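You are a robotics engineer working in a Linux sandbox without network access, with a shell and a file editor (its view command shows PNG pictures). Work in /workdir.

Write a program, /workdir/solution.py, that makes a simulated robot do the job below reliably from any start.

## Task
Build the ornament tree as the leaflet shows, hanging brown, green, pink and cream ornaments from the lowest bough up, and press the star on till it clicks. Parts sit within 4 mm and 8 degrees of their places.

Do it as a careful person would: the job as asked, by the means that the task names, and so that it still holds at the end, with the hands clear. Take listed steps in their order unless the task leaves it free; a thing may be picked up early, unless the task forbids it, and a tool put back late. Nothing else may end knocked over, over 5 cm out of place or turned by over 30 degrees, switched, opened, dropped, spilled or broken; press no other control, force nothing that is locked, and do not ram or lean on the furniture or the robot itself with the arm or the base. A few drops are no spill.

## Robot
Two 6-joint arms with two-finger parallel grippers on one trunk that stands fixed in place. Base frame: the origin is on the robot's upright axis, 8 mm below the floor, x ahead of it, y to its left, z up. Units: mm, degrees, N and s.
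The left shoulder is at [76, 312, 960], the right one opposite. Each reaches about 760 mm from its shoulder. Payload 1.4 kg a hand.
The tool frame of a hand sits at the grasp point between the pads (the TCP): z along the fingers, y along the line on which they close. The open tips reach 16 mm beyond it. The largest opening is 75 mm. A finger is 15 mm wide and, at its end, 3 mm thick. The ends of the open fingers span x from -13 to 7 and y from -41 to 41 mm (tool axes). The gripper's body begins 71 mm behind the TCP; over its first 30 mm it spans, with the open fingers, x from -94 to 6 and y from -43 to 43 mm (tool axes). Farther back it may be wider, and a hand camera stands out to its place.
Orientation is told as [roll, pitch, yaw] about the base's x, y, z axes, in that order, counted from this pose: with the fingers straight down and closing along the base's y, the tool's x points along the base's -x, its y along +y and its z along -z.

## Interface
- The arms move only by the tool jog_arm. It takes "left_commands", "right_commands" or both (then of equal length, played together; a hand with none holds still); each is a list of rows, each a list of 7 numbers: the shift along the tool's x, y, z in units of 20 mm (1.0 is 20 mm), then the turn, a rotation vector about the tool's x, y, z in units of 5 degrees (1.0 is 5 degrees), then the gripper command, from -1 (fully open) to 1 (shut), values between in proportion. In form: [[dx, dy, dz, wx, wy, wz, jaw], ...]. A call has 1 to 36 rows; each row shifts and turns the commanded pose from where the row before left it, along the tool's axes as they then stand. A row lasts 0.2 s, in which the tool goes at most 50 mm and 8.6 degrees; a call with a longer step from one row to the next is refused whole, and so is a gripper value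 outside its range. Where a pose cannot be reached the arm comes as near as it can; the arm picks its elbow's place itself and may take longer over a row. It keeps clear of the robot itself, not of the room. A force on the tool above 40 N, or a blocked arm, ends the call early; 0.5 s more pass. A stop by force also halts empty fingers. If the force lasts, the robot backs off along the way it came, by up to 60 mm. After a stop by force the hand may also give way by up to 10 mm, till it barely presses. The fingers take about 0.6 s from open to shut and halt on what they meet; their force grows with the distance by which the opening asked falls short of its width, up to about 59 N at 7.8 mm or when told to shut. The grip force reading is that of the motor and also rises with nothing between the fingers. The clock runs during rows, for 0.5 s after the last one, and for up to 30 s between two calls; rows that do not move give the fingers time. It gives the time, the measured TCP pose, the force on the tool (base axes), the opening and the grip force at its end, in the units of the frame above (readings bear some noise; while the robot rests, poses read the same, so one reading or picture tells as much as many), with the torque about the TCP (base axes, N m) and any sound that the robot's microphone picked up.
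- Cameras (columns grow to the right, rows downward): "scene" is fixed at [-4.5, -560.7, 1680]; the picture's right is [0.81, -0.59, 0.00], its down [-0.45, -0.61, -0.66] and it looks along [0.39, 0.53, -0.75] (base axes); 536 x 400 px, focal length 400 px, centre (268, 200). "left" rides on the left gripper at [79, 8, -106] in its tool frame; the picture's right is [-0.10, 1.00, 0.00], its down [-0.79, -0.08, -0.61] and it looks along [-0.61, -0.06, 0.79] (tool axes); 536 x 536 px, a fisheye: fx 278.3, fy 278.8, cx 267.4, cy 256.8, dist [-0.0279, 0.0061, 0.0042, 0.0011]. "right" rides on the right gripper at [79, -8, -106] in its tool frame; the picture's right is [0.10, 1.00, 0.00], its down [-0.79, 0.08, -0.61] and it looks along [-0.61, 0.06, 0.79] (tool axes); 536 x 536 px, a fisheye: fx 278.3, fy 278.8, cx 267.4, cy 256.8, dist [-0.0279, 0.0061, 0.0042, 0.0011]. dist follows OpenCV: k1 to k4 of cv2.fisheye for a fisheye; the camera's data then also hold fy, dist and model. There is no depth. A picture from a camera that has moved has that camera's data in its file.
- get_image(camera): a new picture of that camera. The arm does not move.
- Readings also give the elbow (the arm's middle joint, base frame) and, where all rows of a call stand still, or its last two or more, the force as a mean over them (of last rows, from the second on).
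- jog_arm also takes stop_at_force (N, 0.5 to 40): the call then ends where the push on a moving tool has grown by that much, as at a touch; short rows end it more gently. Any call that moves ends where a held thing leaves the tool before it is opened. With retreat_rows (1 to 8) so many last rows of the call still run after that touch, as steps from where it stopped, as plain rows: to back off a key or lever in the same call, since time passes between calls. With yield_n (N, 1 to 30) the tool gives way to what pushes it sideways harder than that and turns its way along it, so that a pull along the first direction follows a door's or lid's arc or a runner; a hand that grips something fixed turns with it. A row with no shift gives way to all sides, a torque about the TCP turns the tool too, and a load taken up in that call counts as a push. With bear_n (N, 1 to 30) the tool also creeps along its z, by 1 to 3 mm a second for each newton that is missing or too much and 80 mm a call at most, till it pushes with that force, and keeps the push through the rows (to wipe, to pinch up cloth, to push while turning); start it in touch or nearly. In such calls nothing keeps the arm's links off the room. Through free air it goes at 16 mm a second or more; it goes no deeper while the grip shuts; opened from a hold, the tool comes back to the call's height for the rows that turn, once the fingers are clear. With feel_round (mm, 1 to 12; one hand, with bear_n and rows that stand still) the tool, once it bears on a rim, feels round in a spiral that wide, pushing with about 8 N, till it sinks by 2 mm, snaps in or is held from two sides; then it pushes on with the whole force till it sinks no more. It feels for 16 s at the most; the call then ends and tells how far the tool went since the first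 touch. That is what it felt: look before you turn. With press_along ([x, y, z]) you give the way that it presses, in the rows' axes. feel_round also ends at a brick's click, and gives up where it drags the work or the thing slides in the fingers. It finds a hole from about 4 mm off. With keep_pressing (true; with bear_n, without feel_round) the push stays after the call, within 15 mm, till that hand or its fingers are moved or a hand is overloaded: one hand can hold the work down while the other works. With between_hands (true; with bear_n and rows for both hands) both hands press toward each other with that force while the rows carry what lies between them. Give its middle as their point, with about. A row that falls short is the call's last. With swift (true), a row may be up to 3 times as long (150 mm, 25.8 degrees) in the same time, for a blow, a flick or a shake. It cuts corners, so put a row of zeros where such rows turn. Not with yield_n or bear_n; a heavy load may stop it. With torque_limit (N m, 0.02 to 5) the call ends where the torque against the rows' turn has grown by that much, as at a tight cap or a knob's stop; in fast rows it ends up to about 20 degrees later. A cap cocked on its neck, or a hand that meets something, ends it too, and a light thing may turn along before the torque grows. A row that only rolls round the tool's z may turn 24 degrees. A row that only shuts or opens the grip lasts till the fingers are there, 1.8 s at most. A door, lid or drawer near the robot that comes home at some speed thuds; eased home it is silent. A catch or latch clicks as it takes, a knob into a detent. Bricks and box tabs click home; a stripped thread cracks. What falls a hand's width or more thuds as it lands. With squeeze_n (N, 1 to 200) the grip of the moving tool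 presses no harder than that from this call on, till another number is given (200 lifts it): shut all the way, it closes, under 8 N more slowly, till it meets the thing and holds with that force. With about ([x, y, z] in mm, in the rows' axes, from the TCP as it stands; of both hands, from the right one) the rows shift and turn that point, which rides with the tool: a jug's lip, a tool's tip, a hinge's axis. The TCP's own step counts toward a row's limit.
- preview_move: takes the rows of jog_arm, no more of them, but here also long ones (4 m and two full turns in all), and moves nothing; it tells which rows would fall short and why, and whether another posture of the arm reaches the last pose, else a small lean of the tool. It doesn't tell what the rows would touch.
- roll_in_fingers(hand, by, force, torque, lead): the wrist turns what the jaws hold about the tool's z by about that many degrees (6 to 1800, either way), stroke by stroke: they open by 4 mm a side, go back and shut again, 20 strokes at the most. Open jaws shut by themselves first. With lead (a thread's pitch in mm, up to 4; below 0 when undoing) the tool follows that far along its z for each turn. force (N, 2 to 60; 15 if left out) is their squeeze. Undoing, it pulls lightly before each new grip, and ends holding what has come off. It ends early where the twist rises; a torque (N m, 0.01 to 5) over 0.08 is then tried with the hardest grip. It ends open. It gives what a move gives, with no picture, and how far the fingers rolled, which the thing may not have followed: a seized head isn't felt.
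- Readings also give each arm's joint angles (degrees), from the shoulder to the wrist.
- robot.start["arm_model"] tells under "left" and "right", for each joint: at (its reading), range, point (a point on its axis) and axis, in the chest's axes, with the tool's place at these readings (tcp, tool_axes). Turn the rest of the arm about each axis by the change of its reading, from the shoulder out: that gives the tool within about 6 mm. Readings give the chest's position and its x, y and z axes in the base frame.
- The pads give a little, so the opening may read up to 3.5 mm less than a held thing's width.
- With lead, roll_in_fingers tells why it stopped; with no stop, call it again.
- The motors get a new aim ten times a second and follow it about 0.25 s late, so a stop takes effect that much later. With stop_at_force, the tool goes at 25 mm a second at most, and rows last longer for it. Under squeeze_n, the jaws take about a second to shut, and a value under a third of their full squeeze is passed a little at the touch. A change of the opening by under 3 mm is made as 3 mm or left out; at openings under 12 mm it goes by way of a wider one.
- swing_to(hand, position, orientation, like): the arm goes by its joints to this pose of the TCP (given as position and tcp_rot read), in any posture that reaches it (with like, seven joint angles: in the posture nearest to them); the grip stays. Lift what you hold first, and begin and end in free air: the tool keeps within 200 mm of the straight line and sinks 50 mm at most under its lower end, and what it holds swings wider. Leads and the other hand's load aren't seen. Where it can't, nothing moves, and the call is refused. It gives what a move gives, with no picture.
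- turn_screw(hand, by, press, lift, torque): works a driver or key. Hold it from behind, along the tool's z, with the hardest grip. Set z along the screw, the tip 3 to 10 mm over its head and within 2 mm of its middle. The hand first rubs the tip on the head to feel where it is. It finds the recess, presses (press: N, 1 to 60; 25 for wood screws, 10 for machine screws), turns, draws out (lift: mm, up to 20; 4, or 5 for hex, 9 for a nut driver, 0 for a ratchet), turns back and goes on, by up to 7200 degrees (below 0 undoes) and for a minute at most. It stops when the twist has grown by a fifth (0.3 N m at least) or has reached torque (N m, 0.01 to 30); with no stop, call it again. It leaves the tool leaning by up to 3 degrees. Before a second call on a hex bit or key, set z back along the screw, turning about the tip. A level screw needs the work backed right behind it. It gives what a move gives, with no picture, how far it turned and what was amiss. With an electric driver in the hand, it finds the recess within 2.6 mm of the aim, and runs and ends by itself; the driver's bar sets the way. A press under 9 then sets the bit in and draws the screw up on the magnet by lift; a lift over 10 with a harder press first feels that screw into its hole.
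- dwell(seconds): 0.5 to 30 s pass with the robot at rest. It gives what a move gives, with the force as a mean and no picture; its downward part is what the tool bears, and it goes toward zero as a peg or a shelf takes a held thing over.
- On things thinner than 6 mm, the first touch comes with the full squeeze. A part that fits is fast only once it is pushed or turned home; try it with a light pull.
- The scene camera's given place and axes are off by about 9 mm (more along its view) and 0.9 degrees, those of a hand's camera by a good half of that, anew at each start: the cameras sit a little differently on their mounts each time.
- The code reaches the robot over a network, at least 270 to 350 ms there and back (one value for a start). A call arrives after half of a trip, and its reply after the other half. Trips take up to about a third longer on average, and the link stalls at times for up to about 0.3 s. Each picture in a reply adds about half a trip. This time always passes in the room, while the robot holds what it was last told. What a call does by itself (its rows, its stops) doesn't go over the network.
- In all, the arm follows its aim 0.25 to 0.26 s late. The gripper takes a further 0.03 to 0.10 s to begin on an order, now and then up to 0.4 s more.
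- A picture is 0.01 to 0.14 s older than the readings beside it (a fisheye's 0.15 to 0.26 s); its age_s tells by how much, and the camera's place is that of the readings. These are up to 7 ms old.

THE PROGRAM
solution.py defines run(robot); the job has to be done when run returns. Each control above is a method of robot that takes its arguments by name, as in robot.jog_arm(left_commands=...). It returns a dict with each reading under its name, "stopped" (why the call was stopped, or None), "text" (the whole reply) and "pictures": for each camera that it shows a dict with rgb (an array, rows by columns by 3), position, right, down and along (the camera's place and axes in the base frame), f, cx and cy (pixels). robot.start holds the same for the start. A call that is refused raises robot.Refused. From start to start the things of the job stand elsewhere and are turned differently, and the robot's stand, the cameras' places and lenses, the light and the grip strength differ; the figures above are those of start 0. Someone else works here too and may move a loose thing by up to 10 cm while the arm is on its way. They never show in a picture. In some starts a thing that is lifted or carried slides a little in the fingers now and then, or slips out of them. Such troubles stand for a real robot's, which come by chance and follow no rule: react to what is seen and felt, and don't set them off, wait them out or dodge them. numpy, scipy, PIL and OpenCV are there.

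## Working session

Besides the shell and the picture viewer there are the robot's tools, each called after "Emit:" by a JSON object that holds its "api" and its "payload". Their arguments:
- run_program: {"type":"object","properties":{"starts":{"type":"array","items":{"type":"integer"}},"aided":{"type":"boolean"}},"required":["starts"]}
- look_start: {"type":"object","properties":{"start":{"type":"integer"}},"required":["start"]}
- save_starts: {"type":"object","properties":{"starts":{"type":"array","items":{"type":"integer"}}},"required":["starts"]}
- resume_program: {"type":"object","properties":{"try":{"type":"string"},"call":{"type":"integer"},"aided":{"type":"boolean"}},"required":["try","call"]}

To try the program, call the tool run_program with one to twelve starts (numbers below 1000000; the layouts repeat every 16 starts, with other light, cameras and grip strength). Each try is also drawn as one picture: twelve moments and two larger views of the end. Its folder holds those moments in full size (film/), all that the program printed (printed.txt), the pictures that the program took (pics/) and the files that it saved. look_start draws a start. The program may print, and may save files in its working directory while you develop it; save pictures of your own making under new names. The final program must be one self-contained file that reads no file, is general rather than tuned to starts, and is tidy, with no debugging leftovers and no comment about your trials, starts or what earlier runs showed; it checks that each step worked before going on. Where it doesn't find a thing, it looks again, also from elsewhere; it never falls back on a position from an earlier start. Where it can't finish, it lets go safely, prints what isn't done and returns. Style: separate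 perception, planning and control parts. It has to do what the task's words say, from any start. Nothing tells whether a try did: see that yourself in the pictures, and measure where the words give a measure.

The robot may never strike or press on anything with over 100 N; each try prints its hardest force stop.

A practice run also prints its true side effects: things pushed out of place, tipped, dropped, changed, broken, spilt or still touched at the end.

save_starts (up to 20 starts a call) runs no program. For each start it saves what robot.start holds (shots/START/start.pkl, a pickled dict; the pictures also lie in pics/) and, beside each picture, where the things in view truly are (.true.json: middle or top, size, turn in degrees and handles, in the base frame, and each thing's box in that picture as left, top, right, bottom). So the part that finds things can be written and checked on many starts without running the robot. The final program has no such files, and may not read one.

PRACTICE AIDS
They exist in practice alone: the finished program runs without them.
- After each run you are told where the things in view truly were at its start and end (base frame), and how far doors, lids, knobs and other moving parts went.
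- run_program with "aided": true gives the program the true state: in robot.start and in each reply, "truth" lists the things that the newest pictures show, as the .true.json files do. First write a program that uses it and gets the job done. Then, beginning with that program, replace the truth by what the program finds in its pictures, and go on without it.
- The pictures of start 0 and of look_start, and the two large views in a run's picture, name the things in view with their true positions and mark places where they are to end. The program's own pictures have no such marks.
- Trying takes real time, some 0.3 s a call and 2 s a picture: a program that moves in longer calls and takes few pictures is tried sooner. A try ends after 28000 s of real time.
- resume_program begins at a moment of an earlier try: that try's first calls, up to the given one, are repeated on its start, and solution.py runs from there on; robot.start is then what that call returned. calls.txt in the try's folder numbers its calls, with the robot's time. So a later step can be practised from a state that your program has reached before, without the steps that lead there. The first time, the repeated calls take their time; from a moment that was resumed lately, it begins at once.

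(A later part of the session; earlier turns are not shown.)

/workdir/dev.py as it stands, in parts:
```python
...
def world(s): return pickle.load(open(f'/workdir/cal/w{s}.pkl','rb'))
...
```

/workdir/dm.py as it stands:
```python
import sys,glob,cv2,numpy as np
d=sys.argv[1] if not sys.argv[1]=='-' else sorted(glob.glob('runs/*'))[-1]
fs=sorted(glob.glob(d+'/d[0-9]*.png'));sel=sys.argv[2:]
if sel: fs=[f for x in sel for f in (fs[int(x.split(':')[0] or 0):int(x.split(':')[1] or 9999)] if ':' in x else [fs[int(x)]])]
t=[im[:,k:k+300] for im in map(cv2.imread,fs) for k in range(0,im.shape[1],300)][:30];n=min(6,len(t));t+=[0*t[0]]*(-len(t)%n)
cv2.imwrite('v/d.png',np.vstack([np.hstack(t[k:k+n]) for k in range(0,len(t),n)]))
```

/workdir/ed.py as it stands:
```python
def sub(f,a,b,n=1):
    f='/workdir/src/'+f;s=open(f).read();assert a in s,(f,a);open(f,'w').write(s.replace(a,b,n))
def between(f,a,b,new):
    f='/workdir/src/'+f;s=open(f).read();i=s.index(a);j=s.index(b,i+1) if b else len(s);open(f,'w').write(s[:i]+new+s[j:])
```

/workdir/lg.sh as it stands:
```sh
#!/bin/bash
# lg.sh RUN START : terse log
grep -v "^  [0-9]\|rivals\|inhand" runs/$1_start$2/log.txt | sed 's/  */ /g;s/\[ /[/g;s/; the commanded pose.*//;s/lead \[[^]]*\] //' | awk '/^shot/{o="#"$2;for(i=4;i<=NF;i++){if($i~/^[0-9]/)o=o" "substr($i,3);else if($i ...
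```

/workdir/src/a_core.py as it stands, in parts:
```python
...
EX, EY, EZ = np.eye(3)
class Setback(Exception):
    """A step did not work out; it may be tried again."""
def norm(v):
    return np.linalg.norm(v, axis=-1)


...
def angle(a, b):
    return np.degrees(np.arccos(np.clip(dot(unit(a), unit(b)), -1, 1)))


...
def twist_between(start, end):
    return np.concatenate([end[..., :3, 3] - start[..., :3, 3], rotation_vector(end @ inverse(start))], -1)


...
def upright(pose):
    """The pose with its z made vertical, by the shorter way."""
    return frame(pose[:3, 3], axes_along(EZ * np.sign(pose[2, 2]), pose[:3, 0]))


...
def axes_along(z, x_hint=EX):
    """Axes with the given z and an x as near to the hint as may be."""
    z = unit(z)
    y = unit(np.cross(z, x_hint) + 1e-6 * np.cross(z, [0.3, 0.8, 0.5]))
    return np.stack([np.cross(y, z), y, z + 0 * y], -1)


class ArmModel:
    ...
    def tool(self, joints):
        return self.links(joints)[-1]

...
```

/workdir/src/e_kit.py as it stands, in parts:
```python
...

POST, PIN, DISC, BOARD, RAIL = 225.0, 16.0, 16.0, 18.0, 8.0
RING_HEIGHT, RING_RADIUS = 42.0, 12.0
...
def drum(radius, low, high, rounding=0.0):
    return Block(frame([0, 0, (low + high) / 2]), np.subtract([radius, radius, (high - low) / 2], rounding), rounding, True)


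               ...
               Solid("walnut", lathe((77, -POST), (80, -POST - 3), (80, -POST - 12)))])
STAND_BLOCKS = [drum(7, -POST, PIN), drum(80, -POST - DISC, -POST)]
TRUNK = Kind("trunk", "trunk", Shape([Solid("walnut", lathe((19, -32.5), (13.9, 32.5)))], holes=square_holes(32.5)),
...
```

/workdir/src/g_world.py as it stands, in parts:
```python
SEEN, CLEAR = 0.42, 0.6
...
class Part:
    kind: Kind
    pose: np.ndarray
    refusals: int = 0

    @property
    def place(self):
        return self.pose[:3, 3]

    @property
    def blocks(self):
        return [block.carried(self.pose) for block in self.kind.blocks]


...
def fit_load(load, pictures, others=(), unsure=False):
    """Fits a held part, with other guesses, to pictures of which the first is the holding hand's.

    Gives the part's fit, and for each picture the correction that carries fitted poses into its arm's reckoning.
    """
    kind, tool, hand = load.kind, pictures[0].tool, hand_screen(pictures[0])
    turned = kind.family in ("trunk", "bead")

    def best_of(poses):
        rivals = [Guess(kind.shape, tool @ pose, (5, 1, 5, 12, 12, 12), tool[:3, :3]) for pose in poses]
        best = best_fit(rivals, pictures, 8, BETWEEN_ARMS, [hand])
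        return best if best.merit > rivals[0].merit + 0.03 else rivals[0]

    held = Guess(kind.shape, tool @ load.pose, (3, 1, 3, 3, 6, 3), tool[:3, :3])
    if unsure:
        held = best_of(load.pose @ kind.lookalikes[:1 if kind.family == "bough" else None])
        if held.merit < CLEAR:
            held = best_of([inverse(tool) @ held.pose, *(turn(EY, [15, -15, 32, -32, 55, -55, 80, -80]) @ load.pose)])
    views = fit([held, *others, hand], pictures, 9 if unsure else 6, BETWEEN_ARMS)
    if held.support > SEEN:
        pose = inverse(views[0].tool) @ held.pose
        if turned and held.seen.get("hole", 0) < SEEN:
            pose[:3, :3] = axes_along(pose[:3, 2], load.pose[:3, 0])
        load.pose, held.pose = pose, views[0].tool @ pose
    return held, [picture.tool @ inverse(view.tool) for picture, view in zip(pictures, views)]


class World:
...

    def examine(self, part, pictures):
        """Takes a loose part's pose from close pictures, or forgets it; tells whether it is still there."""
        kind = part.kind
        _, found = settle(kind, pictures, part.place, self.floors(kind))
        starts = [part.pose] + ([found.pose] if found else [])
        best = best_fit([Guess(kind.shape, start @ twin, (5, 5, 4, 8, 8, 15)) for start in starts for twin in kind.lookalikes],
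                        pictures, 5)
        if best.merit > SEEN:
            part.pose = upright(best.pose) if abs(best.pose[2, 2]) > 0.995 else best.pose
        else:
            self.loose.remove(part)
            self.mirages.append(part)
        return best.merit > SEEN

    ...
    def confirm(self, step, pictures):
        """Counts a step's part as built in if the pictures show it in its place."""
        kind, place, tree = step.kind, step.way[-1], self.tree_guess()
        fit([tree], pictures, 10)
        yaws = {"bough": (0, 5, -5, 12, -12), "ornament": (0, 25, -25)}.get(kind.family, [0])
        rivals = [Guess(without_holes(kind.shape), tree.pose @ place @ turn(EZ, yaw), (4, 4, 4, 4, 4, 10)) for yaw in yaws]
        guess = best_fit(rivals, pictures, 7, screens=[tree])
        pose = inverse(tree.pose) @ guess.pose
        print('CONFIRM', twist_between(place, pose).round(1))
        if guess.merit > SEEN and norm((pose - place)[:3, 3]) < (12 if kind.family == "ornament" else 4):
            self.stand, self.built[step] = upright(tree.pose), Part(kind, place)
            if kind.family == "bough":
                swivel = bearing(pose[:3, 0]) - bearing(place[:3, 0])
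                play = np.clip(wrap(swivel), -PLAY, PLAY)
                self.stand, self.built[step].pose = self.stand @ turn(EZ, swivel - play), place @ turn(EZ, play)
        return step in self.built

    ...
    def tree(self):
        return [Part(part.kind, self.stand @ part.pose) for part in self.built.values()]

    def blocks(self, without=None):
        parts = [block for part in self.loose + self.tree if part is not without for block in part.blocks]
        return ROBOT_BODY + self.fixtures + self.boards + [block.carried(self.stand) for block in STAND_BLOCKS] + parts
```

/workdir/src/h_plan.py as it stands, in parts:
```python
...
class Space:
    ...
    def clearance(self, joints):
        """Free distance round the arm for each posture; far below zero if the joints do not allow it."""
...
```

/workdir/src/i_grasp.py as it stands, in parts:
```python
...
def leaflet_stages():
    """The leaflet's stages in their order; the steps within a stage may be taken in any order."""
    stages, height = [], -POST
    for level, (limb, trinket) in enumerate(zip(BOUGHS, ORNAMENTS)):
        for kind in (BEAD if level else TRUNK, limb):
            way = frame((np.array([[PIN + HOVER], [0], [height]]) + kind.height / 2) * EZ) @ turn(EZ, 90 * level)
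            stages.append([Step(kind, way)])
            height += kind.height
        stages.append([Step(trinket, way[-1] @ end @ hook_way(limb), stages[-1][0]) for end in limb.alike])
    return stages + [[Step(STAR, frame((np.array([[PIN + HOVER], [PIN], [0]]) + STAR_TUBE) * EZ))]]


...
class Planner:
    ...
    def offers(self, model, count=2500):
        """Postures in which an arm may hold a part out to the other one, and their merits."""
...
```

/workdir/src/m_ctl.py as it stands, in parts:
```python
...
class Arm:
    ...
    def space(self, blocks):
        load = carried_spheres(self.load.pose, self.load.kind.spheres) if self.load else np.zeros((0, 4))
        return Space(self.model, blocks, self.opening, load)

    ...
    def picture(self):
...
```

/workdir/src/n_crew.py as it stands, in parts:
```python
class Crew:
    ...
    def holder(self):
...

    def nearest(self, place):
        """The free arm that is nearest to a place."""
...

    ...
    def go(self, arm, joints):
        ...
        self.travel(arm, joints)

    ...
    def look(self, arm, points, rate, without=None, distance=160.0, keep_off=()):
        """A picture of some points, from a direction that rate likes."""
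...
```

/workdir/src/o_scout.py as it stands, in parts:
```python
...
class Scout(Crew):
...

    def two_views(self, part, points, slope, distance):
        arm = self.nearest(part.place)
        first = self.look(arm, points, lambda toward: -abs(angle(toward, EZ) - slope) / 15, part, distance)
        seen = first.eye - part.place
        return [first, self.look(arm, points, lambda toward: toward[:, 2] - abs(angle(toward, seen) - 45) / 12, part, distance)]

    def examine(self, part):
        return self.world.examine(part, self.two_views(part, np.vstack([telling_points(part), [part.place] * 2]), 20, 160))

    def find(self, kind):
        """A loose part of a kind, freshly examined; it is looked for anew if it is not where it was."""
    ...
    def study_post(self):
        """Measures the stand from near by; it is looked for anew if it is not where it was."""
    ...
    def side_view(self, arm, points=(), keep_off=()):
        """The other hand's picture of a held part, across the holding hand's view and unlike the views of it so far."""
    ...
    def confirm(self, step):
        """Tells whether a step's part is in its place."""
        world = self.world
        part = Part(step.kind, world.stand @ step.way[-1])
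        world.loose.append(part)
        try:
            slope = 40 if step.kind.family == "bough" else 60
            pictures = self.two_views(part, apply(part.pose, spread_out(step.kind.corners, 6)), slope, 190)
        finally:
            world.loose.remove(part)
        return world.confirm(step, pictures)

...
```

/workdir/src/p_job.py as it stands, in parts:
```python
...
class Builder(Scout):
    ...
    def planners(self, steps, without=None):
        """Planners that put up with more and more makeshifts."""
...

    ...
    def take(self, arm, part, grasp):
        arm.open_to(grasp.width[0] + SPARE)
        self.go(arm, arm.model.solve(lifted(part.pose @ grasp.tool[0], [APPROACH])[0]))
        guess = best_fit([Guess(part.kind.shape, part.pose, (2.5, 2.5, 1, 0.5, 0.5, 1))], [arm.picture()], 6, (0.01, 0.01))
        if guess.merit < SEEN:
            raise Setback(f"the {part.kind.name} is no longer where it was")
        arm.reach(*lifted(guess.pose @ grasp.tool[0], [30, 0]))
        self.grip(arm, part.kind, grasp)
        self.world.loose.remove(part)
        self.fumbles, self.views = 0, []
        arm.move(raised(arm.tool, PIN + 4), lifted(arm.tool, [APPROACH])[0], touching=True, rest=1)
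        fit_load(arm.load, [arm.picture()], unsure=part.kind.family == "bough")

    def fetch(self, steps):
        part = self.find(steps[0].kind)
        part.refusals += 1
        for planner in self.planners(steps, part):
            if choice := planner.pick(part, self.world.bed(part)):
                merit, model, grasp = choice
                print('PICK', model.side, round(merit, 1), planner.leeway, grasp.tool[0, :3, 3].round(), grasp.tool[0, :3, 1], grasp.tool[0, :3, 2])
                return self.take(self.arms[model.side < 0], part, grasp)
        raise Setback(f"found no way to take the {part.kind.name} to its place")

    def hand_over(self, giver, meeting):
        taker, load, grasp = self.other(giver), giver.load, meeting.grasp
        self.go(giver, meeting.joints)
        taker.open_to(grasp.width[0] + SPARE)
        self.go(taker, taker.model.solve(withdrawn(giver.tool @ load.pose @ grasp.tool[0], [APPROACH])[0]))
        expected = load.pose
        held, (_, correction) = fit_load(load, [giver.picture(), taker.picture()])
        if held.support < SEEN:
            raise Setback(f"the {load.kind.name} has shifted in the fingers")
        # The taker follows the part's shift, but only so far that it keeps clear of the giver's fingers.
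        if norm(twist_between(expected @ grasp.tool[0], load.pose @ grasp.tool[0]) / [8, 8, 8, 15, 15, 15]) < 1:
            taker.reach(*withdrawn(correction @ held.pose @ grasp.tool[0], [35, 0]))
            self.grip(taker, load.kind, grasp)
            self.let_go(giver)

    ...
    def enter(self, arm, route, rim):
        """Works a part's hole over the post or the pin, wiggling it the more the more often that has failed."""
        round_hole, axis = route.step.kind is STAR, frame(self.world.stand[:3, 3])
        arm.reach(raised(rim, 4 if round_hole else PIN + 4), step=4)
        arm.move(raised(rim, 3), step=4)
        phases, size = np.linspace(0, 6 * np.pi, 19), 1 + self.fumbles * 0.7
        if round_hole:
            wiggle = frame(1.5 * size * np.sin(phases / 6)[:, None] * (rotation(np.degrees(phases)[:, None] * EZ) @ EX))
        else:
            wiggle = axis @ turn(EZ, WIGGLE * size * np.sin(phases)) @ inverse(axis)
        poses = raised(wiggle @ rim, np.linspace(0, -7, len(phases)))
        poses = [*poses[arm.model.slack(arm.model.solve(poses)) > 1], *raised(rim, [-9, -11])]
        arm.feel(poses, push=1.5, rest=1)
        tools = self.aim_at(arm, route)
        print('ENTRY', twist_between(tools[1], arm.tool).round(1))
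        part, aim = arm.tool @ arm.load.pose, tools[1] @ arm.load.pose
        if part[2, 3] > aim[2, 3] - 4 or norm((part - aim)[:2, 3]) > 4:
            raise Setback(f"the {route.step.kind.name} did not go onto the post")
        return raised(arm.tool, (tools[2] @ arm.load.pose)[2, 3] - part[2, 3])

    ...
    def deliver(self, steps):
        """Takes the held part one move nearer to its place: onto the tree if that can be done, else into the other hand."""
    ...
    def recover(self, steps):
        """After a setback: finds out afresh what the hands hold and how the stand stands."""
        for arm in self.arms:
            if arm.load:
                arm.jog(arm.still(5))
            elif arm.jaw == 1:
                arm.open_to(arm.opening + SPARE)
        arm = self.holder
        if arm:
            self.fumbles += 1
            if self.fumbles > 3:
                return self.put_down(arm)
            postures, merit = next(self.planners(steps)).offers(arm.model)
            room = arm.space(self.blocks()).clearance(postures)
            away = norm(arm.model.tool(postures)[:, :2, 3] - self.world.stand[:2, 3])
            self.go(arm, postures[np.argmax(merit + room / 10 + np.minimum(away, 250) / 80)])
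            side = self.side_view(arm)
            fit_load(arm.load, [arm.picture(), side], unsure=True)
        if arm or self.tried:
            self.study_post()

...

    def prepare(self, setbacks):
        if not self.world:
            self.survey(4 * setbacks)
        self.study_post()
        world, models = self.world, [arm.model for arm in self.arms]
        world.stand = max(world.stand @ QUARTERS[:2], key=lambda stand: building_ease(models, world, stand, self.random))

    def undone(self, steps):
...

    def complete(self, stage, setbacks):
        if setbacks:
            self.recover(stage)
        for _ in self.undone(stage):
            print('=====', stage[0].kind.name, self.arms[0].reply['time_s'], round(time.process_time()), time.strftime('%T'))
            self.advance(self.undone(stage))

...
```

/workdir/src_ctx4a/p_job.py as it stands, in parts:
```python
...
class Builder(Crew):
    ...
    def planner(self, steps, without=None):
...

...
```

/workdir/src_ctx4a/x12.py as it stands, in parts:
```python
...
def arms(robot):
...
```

```bash
cd /workdir && cat > /tmp/e.py <<'EOF'
from ed import *
sub('e_kit.py','POST, PIN, DISC, BOARD, RAIL = 225.0, 16.0, 16.0, 18.0, 8.0','POST, PIN, DISC, DOME, BOARD, RAIL = 225.0, 16.0, 16.0, 5.5, 18.0, 8.0')
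sub('e_kit.py','STAND_BLOCKS = [drum(7, -POST, PIN), drum(80, -POST - DISC, -POST)]','STAND_BLOCKS = [drum(7, -POST, PIN), drum(80, -POST - DISC, -POST), drum(55, -POST, DOME - POST)]')
sub('e_kit.py','''    @property
    def lookalikes(self):''','''    @property
    def turned(self):
        """Whether only its square hole tells how it is spun."""
        return self.family in ("trunk", "bead")

    @property
    def lookalikes(self):''')
sub('i_grasp.py','stages, height = [], -POST','stages, height = [], DOME - POST')
sub('g_world.py','''    refusals: int = 0
''','''    refusals: int = 0
    spin_known: bool = True
''')
sub('g_world.py','''    turned = kind.family in ("trunk", "bead")
''','')
sub('g_world.py','''        if turned and held.seen.get("hole", 0) < SEEN:
            pose[:3, :3] = axes_along(pose[:3, 2], load.pose[:3, 0])
''','''        if kind.turned and held.seen.get("hole", 0) < SEEN:
            pose[:3, :3] = axes_along(pose[:3, 2], load.pose[:3, 0])
        else:
            load.spin_known |= unsure
''')
sub('g_world.py','''            part.pose = upright(best.pose) if abs(best.pose[2, 2]) > 0.995 else best.pose
''','''            stands = abs(best.pose[2, 2]) > 0.995
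            part.pose = upright(best.pose) if stands else best.pose
            part.spin_known = not kind.turned or stands and best.seen.get("hole", 0) > SEEN
''')
sub('g_world.py','else 4):','else 5):')
sub('g_world.py',"print('CONFIRM', twist_between(place, pose).round(1))","print('CONFIRM', twist_between(place, pose).round(1), twist_between(self.stand, tree.pose)[[0, 1, 2, 5]].round(1))")
between('o_scout.py','    def two_views(','    def examine(','''    def two_views(self, part, points, slope, distance):
        def sloping(toward):
            return -abs(angle(toward, EZ) - slope) / 15

        arm = self.nearest(part.place)
        first = self.look(arm, points, sloping, part, distance)
        seen = first.eye - part.place
        return [first, self.look(arm, points, lambda toward: sloping(toward) / 3 - abs(angle(toward, seen) - 45) / 12, part, distance)]

''')
sub('o_scout.py','slope = 40 if step.kind.family == "bough" else 60','slope = {"bough": 40, "trunk": 80}.get(step.kind.family, 65)')
sub('p_job.py','''        self.fumbles, self.views = 0, []
''','''        self.fumbles, self.views, arm.load.spin_known = 0, [], part.spin_known
''')
sub('p_job.py','''                return self.take(self.arms[model.side < 0], part, grasp)
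''','''                self.take(self.arms[model.side < 0], part, grasp)
                for _ in range(3):
                    if not self.holder.load.spin_known:
                        self.hold_out(self.holder, planner)
                return
''')
sub('p_job.py','''    def hand_over(self''','''    def hold_out(self, arm, planner):
        """Shows a held part to the other hand's camera, to see how it lies in the fingers."""
        postures, merit = planner.offers(arm.model)
        poses, room = arm.model.tool(postures) @ arm.load.pose, arm.space(self.blocks()).clearance(postures)
        away = norm(poses[:, :2, 3] - self.world.stand[:2, 3])
        self.go(arm, postures[np.argmax(merit + room / 10 + np.minimum(away, 250) / 80 + abs(poses[:, 2, 2]))])
        side = self.side_view(arm)
        fit_load(arm.load, [arm.picture(), side], unsure=True)

    def hand_over(self''')
sub('p_job.py','aim[2, 3] - 4 or','aim[2, 3] - 6.5 or')
between('p_job.py','            postures, merit = next(self.planners(steps)).offers','    def prepare(','''            self.hold_out(arm, next(self.planners(steps)))
        if arm or self.tried in steps:
            self.study_post()

    def advance(self, steps):
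        """Does one of the steps."""
        if not self.holder:
            if self.tried in steps:
                if self.confirm(self.tried):
                    return
                if not self.tried.limb:
                    self.world.loose.append(Part(self.tried.kind, self.world.stand @ self.tried.way[1]))
            self.fetch(steps)
        for _ in range(7):
            if self.holder:
                self.deliver(steps)
        if self.holder:
            raise Setback(f"found no grasp in which to place the {steps[0].kind.name}")
        if not self.confirm(self.tried):
            raise Setback(f"the {steps[0].kind.name} is not in its place")

''')
sub('p_job.py','self.recover(stage)','self.recover(self.undone(stage))')
EOF
cat ed.py; PYTHONPATH=. python3 /tmp/e.py && echo "PATIENCE=3" >> src/x.py && grep -n "def two_views" -A12 src/o_scout.py | tail -5; ./mk.sh 3300 src/[a-z]_*.py src/x.py
```

```text
def sub(f,a,b,n=1):
    f='/workdir/src/'+f;s=open(f).read();assert a in s,(f,a);open(f,'w').write(s.replace(a,b,n))
def between(f,a,b,new):
    f='/workdir/src/'+f;s=open(f).read();i=s.index(a);j=s.index(b,i+1) if b else len(s);open(f,'w').write(s[:i]+new+s[j:])
62-
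63-    def examine(self, part):
64-        return self.world.examine(part, self.two_views(part, np.vstack([telling_points(part), [part.place] * 2]), 20, 160))
65-
66-    def find(self, kind):
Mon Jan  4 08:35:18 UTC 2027
```

Emit:
{"api": "run_program", "payload": {"starts": [2,6,12,14]}}

```text
start 2: the program ran to its end; ended at 533 s after 202 calls; force stops 0; side effects: none; picture: runs/015_start2/film.png
truly, at the start (base frame, mm): ornament tree stand middle [466.0, 286.0, 859.0], turned 3.0 degrees; turned trunk middle [317.0, -88.0, 781.0], turned -60.0 degrees; longest fir bough middle [475.0, 590.0, 764.0], turned -86.0 degrees; little brown paper ball middle [321.0, 57.0, 787.0], turned -84.0 degrees; little brown paper ball middle [329.0, -22.0, 787.0], turned -84.0 degrees; trunk bead middle [414.0, -109.0, 766.0], turned -84.0 degrees; long fir bough middle [412.0, 586.0, 764.0], turned -86.0 degrees; little green paper ball middle [368.0, -231.0, 749.0], turned -135.0 degrees; little green paper ball middle [399.0, -58.0, 787.0], turned -168.0 degrees; trunk bead middle [479.0, -103.0, 766.0], turned -84.0 degrees; short fir bough middle [349.0, 581.0, 764.0], turned -86.0 degrees; little pink paper drop middle [468.0, 72.0, 787.0], turned -84.0 degrees; little pink paper drop middle [476.0, -7.0, 787.0], turned -84.0 degrees; trunk bead middle [544.0, -96.0, 766.0], turned -84.0 degrees; shortest fir bough middle [282.0, 632.0, 764.0], turned -86.0 degrees; little cream paper drop middle [542.0, 80.0, 787.0], turned -84.0 degrees
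truly, at the end (base frame, mm): ornament tree stand middle [466.0, 286.0, 859.0], turned 3.0 degrees; turned trunk middle [466.0, 286.0, 785.0], turned 4.0 degrees; longest fir bough middle [640.0, -26.0, 738.0], turned -65.0 degrees; little brown paper ball middle [321.0, 57.0, 787.0], turned -84.0 degrees; little brown paper ball middle [329.0, -22.0, 787.0], turned -84.0 degrees; trunk bead middle [414.0, -109.0, 766.0], turned -84.0 degrees; long fir bough middle [412.0, 586.0, 764.0], turned -86.0 degrees; little green paper ball middle [368.0, -231.0, 749.0], turned -135.0 degrees; little green paper ball middle [399.0, -58.0, 787.0], turned -168.0 degrees; trunk bead middle [479.0, -103.0, 766.0], turned -84.0 degrees; short fir bough middle [349.0, 581.0, 764.0], turned -86.0 degrees; little pink paper drop middle [468.0, 72.0, 787.0], turned -84.0 degrees; little pink paper drop middle [476.0, -7.0, 787.0], turned -84.0 degrees; trunk bead middle [544.0, -96.0, 766.0], turned -84.0 degrees; shortest fir bough middle [282.0, 632.0, 764.0], turned -86.0 degrees; little cream paper drop middle [542.0, 80.0, 787.0], turned -84.0 degrees

start 6: the program ran to its end; ended at 396 s after 138 calls; force stops 0; side effects: none; picture: runs/015_start6/film.png
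truly, at the start (base frame, mm): ornament tree stand middle [327.0, 204.0, 860.0], turned 113.0 degrees; turned trunk middle [331.0, -173.0, 782.0], turned -92.0 degrees; longest fir bough middle [399.0, 476.0, 765.0], turned -93.0 degrees; little brown paper ball middle [252.0, 49.0, 749.0], turned 19.0 degrees; little brown paper ball middle [257.0, -230.0, 788.0], turned -36.0 degrees; trunk bead middle [338.0, -225.0, 767.0], turned -77.0 degrees; long fir bough middle [336.0, 479.0, 765.0], turned -93.0 degrees; little green paper ball middle [298.0, -55.0, 788.0], turned -77.0 degrees; little green paper ball middle [481.0, -311.0, 750.0], turned -140.0 degrees; trunk bead middle [401.0, -211.0, 767.0], turned -77.0 degrees; short fir bough middle [273.0, 483.0, 765.0], turned -93.0 degrees; little pink paper drop middle [370.0, -39.0, 788.0], turned -77.0 degrees; little pink paper drop middle [387.0, -117.0, 788.0], turned -77.0 degrees; trunk bead middle [465.0, -197.0, 767.0], turned -77.0 degrees; shortest fir bough middle [214.0, 542.0, 765.0], turned -93.0 degrees; little cream paper drop middle [442.0, -22.0, 788.0], turned -77.0 degrees
truly, at the end (base frame, mm): ornament tree stand middle [327.0, 204.0, 860.0], turned 113.0 degrees; turned trunk middle [327.0, 204.0, 786.0], turned -67.0 degrees; longest fir bough middle [505.0, 259.0, 739.0], turned -83.0 degrees; little brown paper ball middle [252.0, 49.0, 749.0], turned 19.0 degrees; little brown paper ball middle [257.0, -230.0, 788.0], turned -36.0 degrees; trunk bead middle [338.0, -225.0, 768.0], turned -77.0 degrees; long fir bough middle [336.0, 479.0, 765.0], turned -93.0 degrees; little green paper ball middle [298.0, -55.0, 788.0], turned -77.0 degrees; little green paper ball middle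 [481.0, -311.0, 750.0], turned -140.0 degrees; trunk bead middle [401.0, -211.0, 768.0], turned -77.0 degrees; short fir bough middle [273.0, 483.0, 765.0], turned -93.0 degrees; little pink paper drop middle [370.0, -39.0, 788.0], turned -77.0 degrees; little pink paper drop middle [387.0, -117.0, 788.0], turned -77.0 degrees; trunk bead middle [465.0, -197.0, 767.0], turned -77.0 degrees; shortest fir bough middle [214.0, 542.0, 765.0], turned -93.0 degrees; little cream paper drop middle [442.0, -22.0, 788.0], turned -77.0 degrees

start 12: the program ran to its end; ended at 536 s after 196 calls; force stops 0; side effects: none; picture: runs/015_start12/film.png
truly, at the start (base frame, mm): ornament tree stand middle [562.0, 130.0, 862.0], turned -110.0 degrees; turned trunk middle [449.0, -336.0, 750.0], turned 1.0 degrees; longest fir bough middle [637.0, 520.0, 767.0], turned -80.0 degrees; little brown paper ball middle [368.0, -56.0, 790.0], turned -89.0 degrees; little brown paper ball middle [369.0, -136.0, 790.0], turned -89.0 degrees; trunk bead middle [446.0, -230.0, 769.0], turned -89.0 degrees; long fir bough middle [574.0, 509.0, 767.0], turned -80.0 degrees; little green paper ball middle [374.0, -271.0, 790.0], turned 130.0 degrees; little green paper ball middle [443.0, -135.0, 790.0], turned -89.0 degrees; trunk bead middle [511.0, -229.0, 769.0], turned -89.0 degrees; short fir bough middle [512.0, 498.0, 767.0], turned -80.0 degrees; little pink paper drop middle [516.0, -54.0, 790.0], turned -89.0 degrees; little pink paper drop middle [517.0, -134.0, 790.0], turned -89.0 degrees; trunk bead middle [576.0, -229.0, 769.0], turned -89.0 degrees; shortest fir bough middle [441.0, 542.0, 767.0], turned -80.0 degrees; little cream paper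 drop middle [590.0, -53.0, 790.0], turned -89.0 degrees
truly, at the end (base frame, mm): ornament tree stand middle [561.0, 132.0, 862.0], turned -109.0 degrees; turned trunk middle [561.0, 132.0, 788.0], turned -19.0 degrees; longest fir bough middle [561.0, 132.0, 828.0], turned -19.0 degrees; little brown paper ball middle [458.0, 169.0, 787.0], turned -19.0 degrees; little brown paper ball middle [369.0, -136.0, 790.0], turned -89.0 degrees; trunk bead middle [446.0, -230.0, 769.0], turned -89.0 degrees; long fir bough middle [574.0, 509.0, 767.0], turned -80.0 degrees; little green paper ball middle [374.0, -271.0, 790.0], turned 130.0 degrees; little green paper ball middle [443.0, -135.0, 790.0], turned -89.0 degrees; trunk bead middle [511.0, -229.0, 769.0], turned -89.0 degrees; short fir bough middle [512.0, 498.0, 767.0], turned -80.0 degrees; little pink paper drop middle [516.0, -54.0, 790.0], turned -89.0 degrees; little pink paper drop middle [517.0, -134.0, 790.0], turned -89.0 degrees; trunk bead middle [576.0, -229.0, 769.0], turned -89.0 degrees; shortest fir bough middle [441.0, 542.0, 767.0], turned -80.0 degrees; little cream paper drop middle [590.0, -53.0, 790.0], turned -89.0 degrees

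start 14: the program ran to its end; ended at 2511 s after 964 calls; force stops 0; side effects: none; picture: runs/015_start14/film.png
truly, at the start (base frame, mm): ornament tree stand middle [372.0, 198.0, 865.0], turned 25.0 degrees; turned trunk middle [283.0, -203.0, 787.0], turned 27.0 degrees; longest fir bough middle [484.0, 484.0, 770.0], turned -81.0 degrees; little brown paper ball middle [275.0, -58.0, 793.0], turned -82.0 degrees; little brown paper ball middle [222.0, 50.0, 754.0], turned -159.0 degrees; trunk bead middle [375.0, -221.0, 772.0], turned -82.0 degrees; long fir bough middle [421.0, 475.0, 770.0], turned -81.0 degrees; little green paper ball middle [349.0, -48.0, 793.0], turned -82.0 degrees; little green paper ball middle [487.0, -316.0, 755.0], turned 45.0 degrees; trunk bead middle [439.0, -212.0, 772.0], turned -82.0 degrees; short fir bough middle [359.0, 465.0, 770.0], turned -81.0 degrees; little pink paper drop middle [422.0, -38.0, 793.0], turned -82.0 degrees; little pink paper drop middle [433.0, -117.0, 793.0], turned -82.0 degrees; trunk bead middle [503.0, -203.0, 772.0], turned -82.0 degrees; shortest fir bough middle [289.0, 511.0, 770.0], turned -81.0 degrees; little cream paper drop middle [495.0, -28.0, 793.0], turned -82.0 degrees
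truly, at the end (base frame, mm): ornament tree stand middle [376.0, 191.0, 865.0], turned 20.0 degrees; turned trunk middle [376.0, 191.0, 791.0], turned 109.0 degrees; longest fir bough middle [376.0, 191.0, 831.0], turned -69.0 degrees; little brown paper ball middle [415.0, 88.0, 794.0], turned -70.0 degrees; little brown paper ball middle [337.0, 293.0, 794.0], turned 111.0 degrees; trunk bead middle [376.0, 190.0, 900.0], turned -70.0 degrees; long fir bough middle [376.0, 191.0, 878.0], turned 20.0 degrees; little green paper ball middle [290.0, 161.0, 841.0], turned 19.0 degrees; little green paper ball middle [463.0, 221.0, 841.0], turned -166.0 degrees; trunk bead middle [377.0, 190.0, 853.0], turned -70.0 degrees; short fir bough middle [376.0, 190.0, 925.0], turned -70.0 degrees; little pink paper drop middle [353.0, 258.0, 888.0], turned -71.0 degrees; trunk bead middle [377.0, 190.0, 947.0], turned -71.0 degrees; shortest fir bough middle [377.0, 190.0, 972.0], turned 20.0 degrees; little cream paper drop middle [325.0, 173.0, 935.0], turned 22.0 degrees; little cream paper drop middle [427.0, 209.0, 935.0], turned 14.0 degrees
```

```bash
cd /workdir; for s in 2 6 12; do echo "--- $s"; ./lg.sh 015 $s 700| tail -n +3; echo; done
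```

```text
--- 2
===== longest bough 236.5 92 08:41:08 #8 77w85h88; PICK 1 -6.4 0 [-47. 0. 6.] [0. 1. 0.] [0.77 0. -0.63] #9 51w89; #10 45; PASS -3.3 [28. -5. 0.] [0. 0. 1.] [-0.18 0.98 -0. ] #11 18w00; 
Trying again: the longest bough has shifted in the fingers. #12 07w00h24; #13 87; 
===== longest bough 297.1 100 08:42:33 PASS -3.3 [28. -5. 0.] [0. 0. 1.] [-0.18 0.98 -0. ] #14 15w00; 
Trying again: the longest bough has shifted in the fingers. #15 20w00; #16 79; 
===== longest bough 356.3 105 08:43:32 PASS -3.3 [28. -5. 0.] [0. 0. 1.] [-0.18 0.98 -0. ] #17 11w00; 
Trying again: the longest bough has shifted in the fingers. #18 64w45; #19 82; 
===== longest bough 405.5 110 08:44:27 PASS -3.3 [28. -5. 0.] [0. 0. 1.] [-0.18 0.98 -0. ] #20 52w61h82; PASS -3.3 [28. -5. 0.] [0. 0. 1.] [-0.18 0.98 -0. ] #21 55w64; ROUTE right 0.0 #22 62w37h81 86; HOVER [0.7 -3.8 1. 0.5 0.2 0.1] #23 60w41h83 86; HOVER [2.4 -1.8 4.7 0.4 0. 0.3] #24 57w65h82 87; HOVER [0. -0.3 -2. -0.4 -0.1 0.7] #25 61w76h69 81; ENTRY [-0.3 0.7 -1.3 1.5 -0.8 -0.3] 
Giving up: the longest bough did not go onto the post. Not done: longest bough, brown ball, brown ball, bead, long bough, green ball, green ball, bead, short bough, pink drop, pink drop, bead, shortest bough, cream drop, cream drop, star. 

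--- 6
Trying again: the trunk is no longer where it was. 
===== trunk 134.8 89 08:40:15 #3 63h78; PICK -1 -1.6 0 [-0. -4. 12.] [-1. 0.04 0. ] [0.04 0.89 -0.46] #4 42; #5 62; ROUTE right 0.0 #6 71h86 92; HOVER [-3.7 3.6 4.5 -0.3 0.1 0.6] #7 76h91 91; HOVER [1.5 0.1 -0.9 0.1 -0.5 -0.5] #8 74h73 93; ENTRY [-0.9 -0.3 -11.7 -0.1 -0.1 -0.4] SEAT [-0.2 1.5 3.5 0.4 -0.1 0.3] #9 75; CONFIRM [1.1 -1.3 -1.5 -0.9 -0.3 -2.1] [-3.7 -0.7 1.8 -3.6] 
===== longest bough 258.4 94 08:41:23 #10 73w89h93; PICK 1 -8.5 3 [-3. -0. 11.] [0. -1. 0.] [0.27 0. -0.96] #11 83w87h82; #12 64w91h31; PASS -6.6 [27. 1. -0.] [0. 0. 1.] [-0.96 -0.27 0. ] #13 32w06h11; 
Trying again: the longest bough has shifted in the fingers. #14 51w77h35; 
Trying again: found no free way for the arm. #15 41w52h29; 
!!364 r n35 [158.3 154.9 946.6] F [-1. 2. -1.] w 21.8 right hand out of reach, approached as far as the arm can: row 2 (row 2: the arm would meet the robot's body; short by 6.0 mm and 1.0 degrees) 
Trying again: the right arm was held up on its way. 
!!371 r n36 [158.4 155. 946.6] F [0. 2. -1.] w 21.8 right hand out of reach, approached as far as the arm can: row 1 (row 1: the arm would meet the robot's body; short by 19.0 mm and 3.0 degrees) 
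Giving up: the right arm was held up on its way. Not done: longest bough, brown ball, brown ball, bead, long bough, green ball, green ball, bead, short bough, pink drop, pink drop, bead, shortest bough, cream drop, cream drop, star. 

--- 12
===== longest bough 275.9 96 08:41:44 #10 87w78h94; PICK 1 -10.5 0 [-45. 5. 10.] [0. -0.89 0.45] [0.02 -0.45 -0.89] #11 81w67h91; #12 63w87h69; PASS -3.6 [36. 1. 0.] [0. -0. 1.] [-0.96 -0.28 -0. ] #13 59w87h52; ROUTE right 0.0 #14 83w80h83 84; HOVER [0. -12.4 -1.5 3. -0.4 0.3] #15 79w80h83 84; HOVER [-0.1 -0.3 3.5 0.5 -0.7 0.1] #16 75w79h42 81; ENTRY [0.2 0.2 -9.7 0.4 -0.5 0. ] SEAT [2.6 2. 1.4 0.3 -0.4 -0.1] #17 70w90; CONFIRM [0.1 -0.3 -0.9 -3. 0. -0.2] [0.3 8.8 2.8 0.6] 
===== brown ball 374.7 105 08:43:18 #18 54w31; PICK 1 -1.3 0 [4. 3. 4.] [0.51 -0.86 -0.02] [-0.66 -0.38 -0.65] #19 66w69; #20 67w87; ROUTE left 0.0 #21 66w76 74 66w61; HOVER [-5.8 -3.8 -1.1 -3.7 3.2 2.2] #22 63w70 75 66w69; HOVER [0.9 0.8 -0.1 1.6 0.3 0.2] #23 65w69; CONFIRM [0.9 -1.1 -0.8 5. -2. -2.4] [-5.2 -3. -1.6 0.7] 
===== brown ball 449.7 112 08:44:18 #24 67w74; 
Trying again: found no way to take the brown ball to its place. 
===== brown ball 455.7 123 08:44:37 #25 65w72; 
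Trying again: found no way to take the brown ball to its place. 
===== brown ball 455.7 134 08:44:56 #26 71w88; 
Trying again: found no way to take the brown ball to its place. 
===== brown ball 455.7 145 08:45:15 #27 67w72; 
Giving up: found no way to take the brown ball to its place. Not done: brown ball, bead, long bough, green ball, green ball, bead, short bough, pink drop, pink drop, bead, shortest bough, cream drop, cream drop, star. 
```

```bash
cd /workdir && ./lg.sh 015 14 800| tail -n +3 | sed 's/\(PICK [^[]*\[[^]]*\]\) \[[^]]*\] \[[^]]*\]/\1/g;s/\(PASS [^[]*\[[^]]*\]\) \[[^]]*\] \[[^]]*\]/\1/g'
```

```text
===== longest bough 240.2 92 08:41:15 #8 78w85h94; PICK 1 -8.8 3 [1. 0. 12.] #9 84w86h83; #10 75w91h49; PASS -7.0 [38. -1. -0.] #11 48w49h23; ROUTE right 2.8 #12 82w85h83 86; HOVER [-1.7 -8.8 1.6 1.5 0.3 -1.6] #13 81w83h78 86; HOVER [-0.4 -0.5 3.4 0.2 0.3 -0.3] #14 75w88h20 85; ENTRY [1. 0.1 -11.9 -0.2 0.6 0.1] SEAT [1.2 0.3 0. -0.3 0.3 -0.1] #15 52w75; CONFIRM [-0.8 -1.9 0.5 -2. -0.5 2.1] [-0.4 2.2 1.5 1.4] 
===== brown ball 361.7 105 08:43:13 #16 83w87; PICK -1 -2.7 0 [-0. 3. -4.] #17 74w70; #18 75; PASS -2.2 [1. 1. 5.] #19 76w91; ROUTE left 0.0 #20 73w78 71 53w56; HOVER [-4. 2.3 2.8 -1.3 -0.5 5.5] #21 70w71 69 55w57; HOVER [2.6 -2.4 -0.2 0. -0.3 0.9] #22 78w76; CONFIRM [-0.2 4.1 -0.6 3. -1.8 5.3] [0.7 5. 1. -0. ] 
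===== brown ball 456.3 116 08:44:36 #23 66w55; PICK 1 -1.4 0 [2. -1. 6.] #24 85w88; #25 74w90; PASS -2.9 [1. 2. -2.] #26 77w93; PASS -2.1 [1. -0. 6.] #27 63w59; PASS -1.9 [-0. 0. 4.] #28 39w38; 
Trying again: the brown ball has shifted in the fingers. #29 80w89; #30 84w87; 
===== brown ball 614.4 131 08:47:05 PASS -1.8 [0. -0. 4.] #31 69w74; ROUTE left 0.0 #32 57w62 65 51w77; HOVER [5.6 -3.8 9.2 -1.1 7.1 15.2] ROUTE left 0.0 #33 64w66 88 60w74; HOVER [-1.5 -1.9 2.8 -1.5 2.3 -1.9] #34 67w78 83 62w77; HOVER [3.5 0.5 0.1 1.8 -3.4 0.4] #35 86w84; CONFIRM [1.2 -3.5 -0.7 -2.5 -1.1 -5.4] [-0.7 0.4 2.6 -0.8] 
===== bead 705.8 138 08:48:21 #36 89h88; PICK -1 -1.6 0 [4. -3. 3.] #37 68; #38 84; ROUTE right 0.0 #39 87h91 87w67; HOVER [2.1 -5.7 -2.2 0.6 1. 1.1] #40 89h87 87w70; HOVER [2.5 -2.6 1.5 -0.1 -0.8 -1. ] #41 87h90 88w67; HOVER [0.4 0. 2.6 0.2 -0.3 -0.1] #42 90h87 87w80; ENTRY [-0.3 0.4 -11.6 0.1 -0.1 0.7] SEAT [0.6 0.5 3.1 0.6 0.3 0.6] #43 82; CONFIRM [-1.5 -0.4 -1.7 1.1 -6.1 -3. ] [-4. 8.3 2.2 0.4] 
===== long bough 787.8 147 08:49:39 #44 68w94h94; PICK 1 -5.8 0 [4. 0. 11.] #45 83w93h83; 
!!817 l n8 [415.6 473.8 814. ] F [0. 0. -2.] w 0.0 stopped in row 6 (left hand): the held thing left the tool 
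Trying again: the long bough slipped out of the left hand. 
===== long bough 817.9 150 08:50:00 #46 75w86h92; PICK 1 -5.7 0 [4. 0. 11.] #47 85w93h88; #48 14w00; PASS -4.1 [-27. -4. 0.] #49 68w86h02; ROUTE right 0.0 #50 86w89h72 85w68; HOVER [4.6 -5.4 -1.3 0.9 0.3 0.2] #51 84w86h75 85w71; HOVER [-0.4 -0.1 2.1 0.2 -0.1 0.1] #52 83w90h23 81w25; ENTRY [-0. -0.2 -12.4 -0.9 0.4 1. ] SEAT [-0.2 -1.4 -0.6 -0. 0.1 -0. ] #53 78w92; CONFIRM [0.1 0.4 0.5 -0.4 -1.7 1. ] [-3.8 6.2 0.4 0.5] 
===== green ball 1037.8 192 08:53:48 #54 79w84; PICK -1 -1.4 0 [3. 4. 4.] #55 69w83; #56 66w85; ROUTE right 0.0 #57 66w81 76w85 68w86; HOVER [2.1 -5.2 1. 2.2 -0.1 -1.3] #58 64w78 76w86 71w90; HOVER [1. 0.5 1.9 0.9 0.1 -1. ] #59 70w64; CONFIRM [-1.7 -0.2 -1.1 1. 2.7 2.1] [-2.9 0.2 -0.4 -0.7] 
===== green ball 1104.8 198 08:54:53 #60 58w96; PICK -1 -2.9 0 [4. -1. -1.] #61 57w95; #62 66w91; PASS -2.5 [0. 2. 6.] #63 39w49; 
Trying again: the green ball has shifted in the fingers. #64 55w72; #65 74w70; 
===== green ball 1191.2 218 08:56:34 PASS -3.1 [1. 5. 2.] #66 54w63; ROUTE left 0.0 #67 69w84 82 50w74; HOVER [3.9 1.2 10. -1.5 -5.1 1.5] #68 68w86 83 53w74; HOVER [-0.7 2. 0.3 0.1 -0.2 -0.3] #69 79w71; CONFIRM [1.8 0.1 -0.5 -0.1 -3.9 -19. ] [1.5 -0.1 2.6 0.5] 
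===== bead 1259.5 222 08:57:56 #70 90h94; PICK 1 -1.5 0 [1. -4. 4.] #71 72; #72 48; ROUTE left 0.0 #73 68 71w80; HOVER [7.8 -8.4 -2.4 15.7 12.3 -1.3] ROUTE left 0.0 #74 65h84 75w78; HOVER [-1. -0.7 2.3 0.1 -0.8 -1.7] #75 67h81 76w79; HOVER [-0.2 -0.4 0.7 -0.5 0.4 -0.1] #76 65h85 75w75; ENTRY [0.2 -0.3 -10.8 0. 0.1 -0.2] SEAT [0.5 -0. 0.8 -0.4 -0.4 -0.1] #77 80; CONFIRM [-0.6 -0.1 -0.1 -0.6 -0.5 -3.1] [0.6 0.8 0.1 0.3] 
===== short bough 1354.0 232 08:59:41 #78 72w95h89; PICK 1 -5.5 0 [2. -0. 11.] #79 88w94h84; #80 71w92h41; PASS -3.8 [36. -1. -0.] #81 57w59h21; PASS -4.0 [-36. 3. 0.] #82 23w31h22; 
Trying again: the short bough has shifted in the fingers. #83 41w46h36; #84 79w74; 
===== short bough 1435.2 256 09:01:58 PASS -3.9 [36. -1. -0.] #85 18w08h23; 
Trying again: the short bough has shifted in the fingers. #86 49w80h29; #87 81w80; 
===== short bough 1512.4 275 09:03:34 PASS -4.1 [36. -1. -0.] #88 22w33h21; 
Trying again: the short bough has shifted in the fingers. #89 42w60h23; #90 79w68; 
===== short bough 1592.7 291 09:05:02 PASS -4.3 [36. -1. -0.] #91 43w25h24; ROUTE right 0.0 #92 82w87h89 81w74; HOVER [2.5 10.5 -0.9 0.4 0.1 1.5] ROUTE right 1.0 #93 85w88h89 78w79; HOVER [-0.2 -0.7 0.2 1.1 -1.5 -0.1] #94 84w88h86 78w80; HOVER [-0.6 -1.1 -0.7 -0.3 0.8 -0.2] #95 81w88h63 78w80; ENTRY [1. 1.5 -11.1 -0.5 0.9 3.1] SEAT [0.3 -0.6 -1.1 -0. 0.2 -0. ] #96 80w90; CONFIRM [0.1 -0.2 0.3 1.2 -0.3 0.8] [1.2 2.8 2.5 1.7] 
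===== pink drop 1722.7 298 09:07:27 #97 65w56; PICK 1 -1.4 0 [5. 2. 4.] #98 69w84; #99 73w93; ROUTE left 0.0 #100 69w77 63w65 67w79; HOVER [1.6 -1.4 -1. -1.4 -0.3 -9. ] #101 70w73 67w68 69w82; HOVER [-1.5 2.2 -1.8 -0.9 0.4 0.3] #102 86w86; CONFIRM [0.1 1.4 -1.3 4.3 -0.3 -0.4] [-0.3 -0.8 -4.3 -0. ] 
===== pink drop 1804.9 308 09:08:44 #103 66w59; PICK -1 -1.5 0 [-2. 2. 3.] #104 82w83; #105 83w94; ROUTE right 0.0 #106 77w84 76w72 64w76; HOVER [0.4 -4.6 6.1 -1.3 1.9 1. ] #107 76w82 75w70 64w75; HOVER [2. -1.6 2.6 0.1 0.3 -0.3] #108 81w73; CONFIRM [1. -1.4 0.5 1. -1. -2.3] [0.9 1.5 2.9 0. ] 
===== bead 1872.5 316 09:09:44 #109 89h92; PICK -1 -1.5 0 [4. -3. 3.] #110 67; #111 66; ROUTE right 0.0 #112 82h93 80w84; HOVER [-1.2 -4.3 -3.7 -1.9 0.2 0. ] #113 83h92 80w84; HOVER [1.4 -0.2 0.9 -0. -0.9 0.6] #114 81h90 80w79; ENTRY [-0.2 0.4 -12. -0.7 -0.4 0. ] SEAT [-0.1 0.1 1.5 -0.1 -0. 0.1] #115 78; CONFIRM [-0.3 -0.1 -0. 0.5 -0.7 0.7] [-2.8 6. 0.3 0.1] 
===== shortest bough 1954.3 326 09:11:15 #116 79w96h94; PICK 1 -5.4 0 [1. -0. 11.] #117 86w94h75; #118 54w50h75; PASS -3.9 [-36. 1. -0.] #119 67w86h34; PASS -3.9 [-36. 1. -0.] #120 69w88h30; ROUTE right 0.0 #121 75w84 72w77; HOVER [-0.1 -5.1 0.2 -0.3 0.5 -0.1] #122 73w79h66 73w79; HOVER [1.3 -0.8 1.6 -0.4 -0.4 -0.3] #123 73w87h35 72w79; ENTRY [0.1 -0.8 -11.9 -0.6 -0.2 1.9] SEAT [0.1 -0. -0.9 -0.1 -0.2 -0.1] #124 87w94; CONFIRM [0.2 0.2 1. -0.1 -2.4 2.3] [-3. 4.8 -0.1 0.7] 
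===== cream drop 2088.1 341 09:13:52 #125 77w93; PICK 1 -1.4 0 [4. 1. 4.] #126 70w84; #127 63w74; ROUTE left 0.0 #128 69w68 73w69 75w79; HOVER [1.2 -0.7 0.5 -4.2 4.4 9.9] #129 76w79 75w72 76w77; HOVER [-0.1 0.2 -0. 0.5 -1.2 -1.8] #130 77w80; CONFIRM [-0.3 0.1 -0.4 0.4 2.7 3.2] [-0. -0.4 -2.1 0.2] 
===== cream drop 2163.8 351 09:15:06 #131 63w59; PICK 1 -4.0 0 [-5. -2. 4.] #132 83w91; #133 73w89; PASS -3.3 [-0. 0. -2.] #134 69w67; PASS -2.0 [-1. -0. 4.] #135 84w94; ROUTE left 0.0 #136 65w70 76w76 76w74; HOVER [-3.1 -1.4 5.9 -0.2 -5.1 -26.4] PASS -3.0 [-1. -2. -2.] #137 77w86; PASS -1.8 [-0. 0. 2.] #138 69w65; ROUTE left 0.0 #139 72w72 67w75 47w65; HOVER [0.9 -0.4 6.5 -1.4 -3. 1.4] #140 72w73 69w84 46w71; HOVER [0.3 0.8 1.2 0.2 -0.2 0.9] #141 79w71; CONFIRM [0.8 0.1 0.6 0. -0.6 -5.1] [-0.1 0.2 3.1 0.2] 
===== star 2354.1 374 09:18:27 #142 84; PICK 1 -5.4 0 [12. 13. 17.] #143 75; 
Trying again: the left hand missed the star. 
===== star 2381.6 378 09:18:48 #144 26; #145 84; 
Trying again: found no way to take the star to its place. 
===== star 2485.6 385 09:20:03 #146 88; 
Trying again: found no way to take the star to its place. 
===== star 2493.8 386 09:20:10 #147 89; 
Giving up: found no way to take the star to its place. Not done: star. 
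```

```bash
cd /workdir; python3 dm.py runs/015_start2 9 10 11 12 14 15 17 18 20 21; grep -A3 "^shot \(9\|10\|11\|12\|18\|20\|21\) " runs/015_start2/log.txt | grep "rivals\|inhand\|shot"
```

```text
shot 9 take 0.51 fir0.44 wire0.89
   rivals [0.61] [ 0.7 -3.1  0.1 -0.1  0.3 -0.3]
shot 10 take 0.45 fir0.46
   inhand [ 3.   1.9  2.8  1.2 33.  34.3]
shot 11 hand_over 0.18 fir0.20 wire0.00
   inhand [ 0.  0.  0. -0.  0. -0.]
shot 12 hold_out 0.07 fir0.03 wire0.00 hole0.24
   inhand [ 0.  0.  0. -0.  0. -0.]
shot 18 hold_out 0.64 fir0.68 wire0.45
   inhand [ -5.8   1.3  -2.2 -16.  -37.4   9.2]
shot 20 hand_over 0.52 fir0.44 wire0.61 hole0.82
   inhand [  2.3  -3.3   4.3  19.5  -0.  -27.1]
shot 21 hand_over 0.55 fir0.54 wire0.64
   inhand [ 0.1 -0.4 -1.3  6.8 -0.5 -8.4]
```

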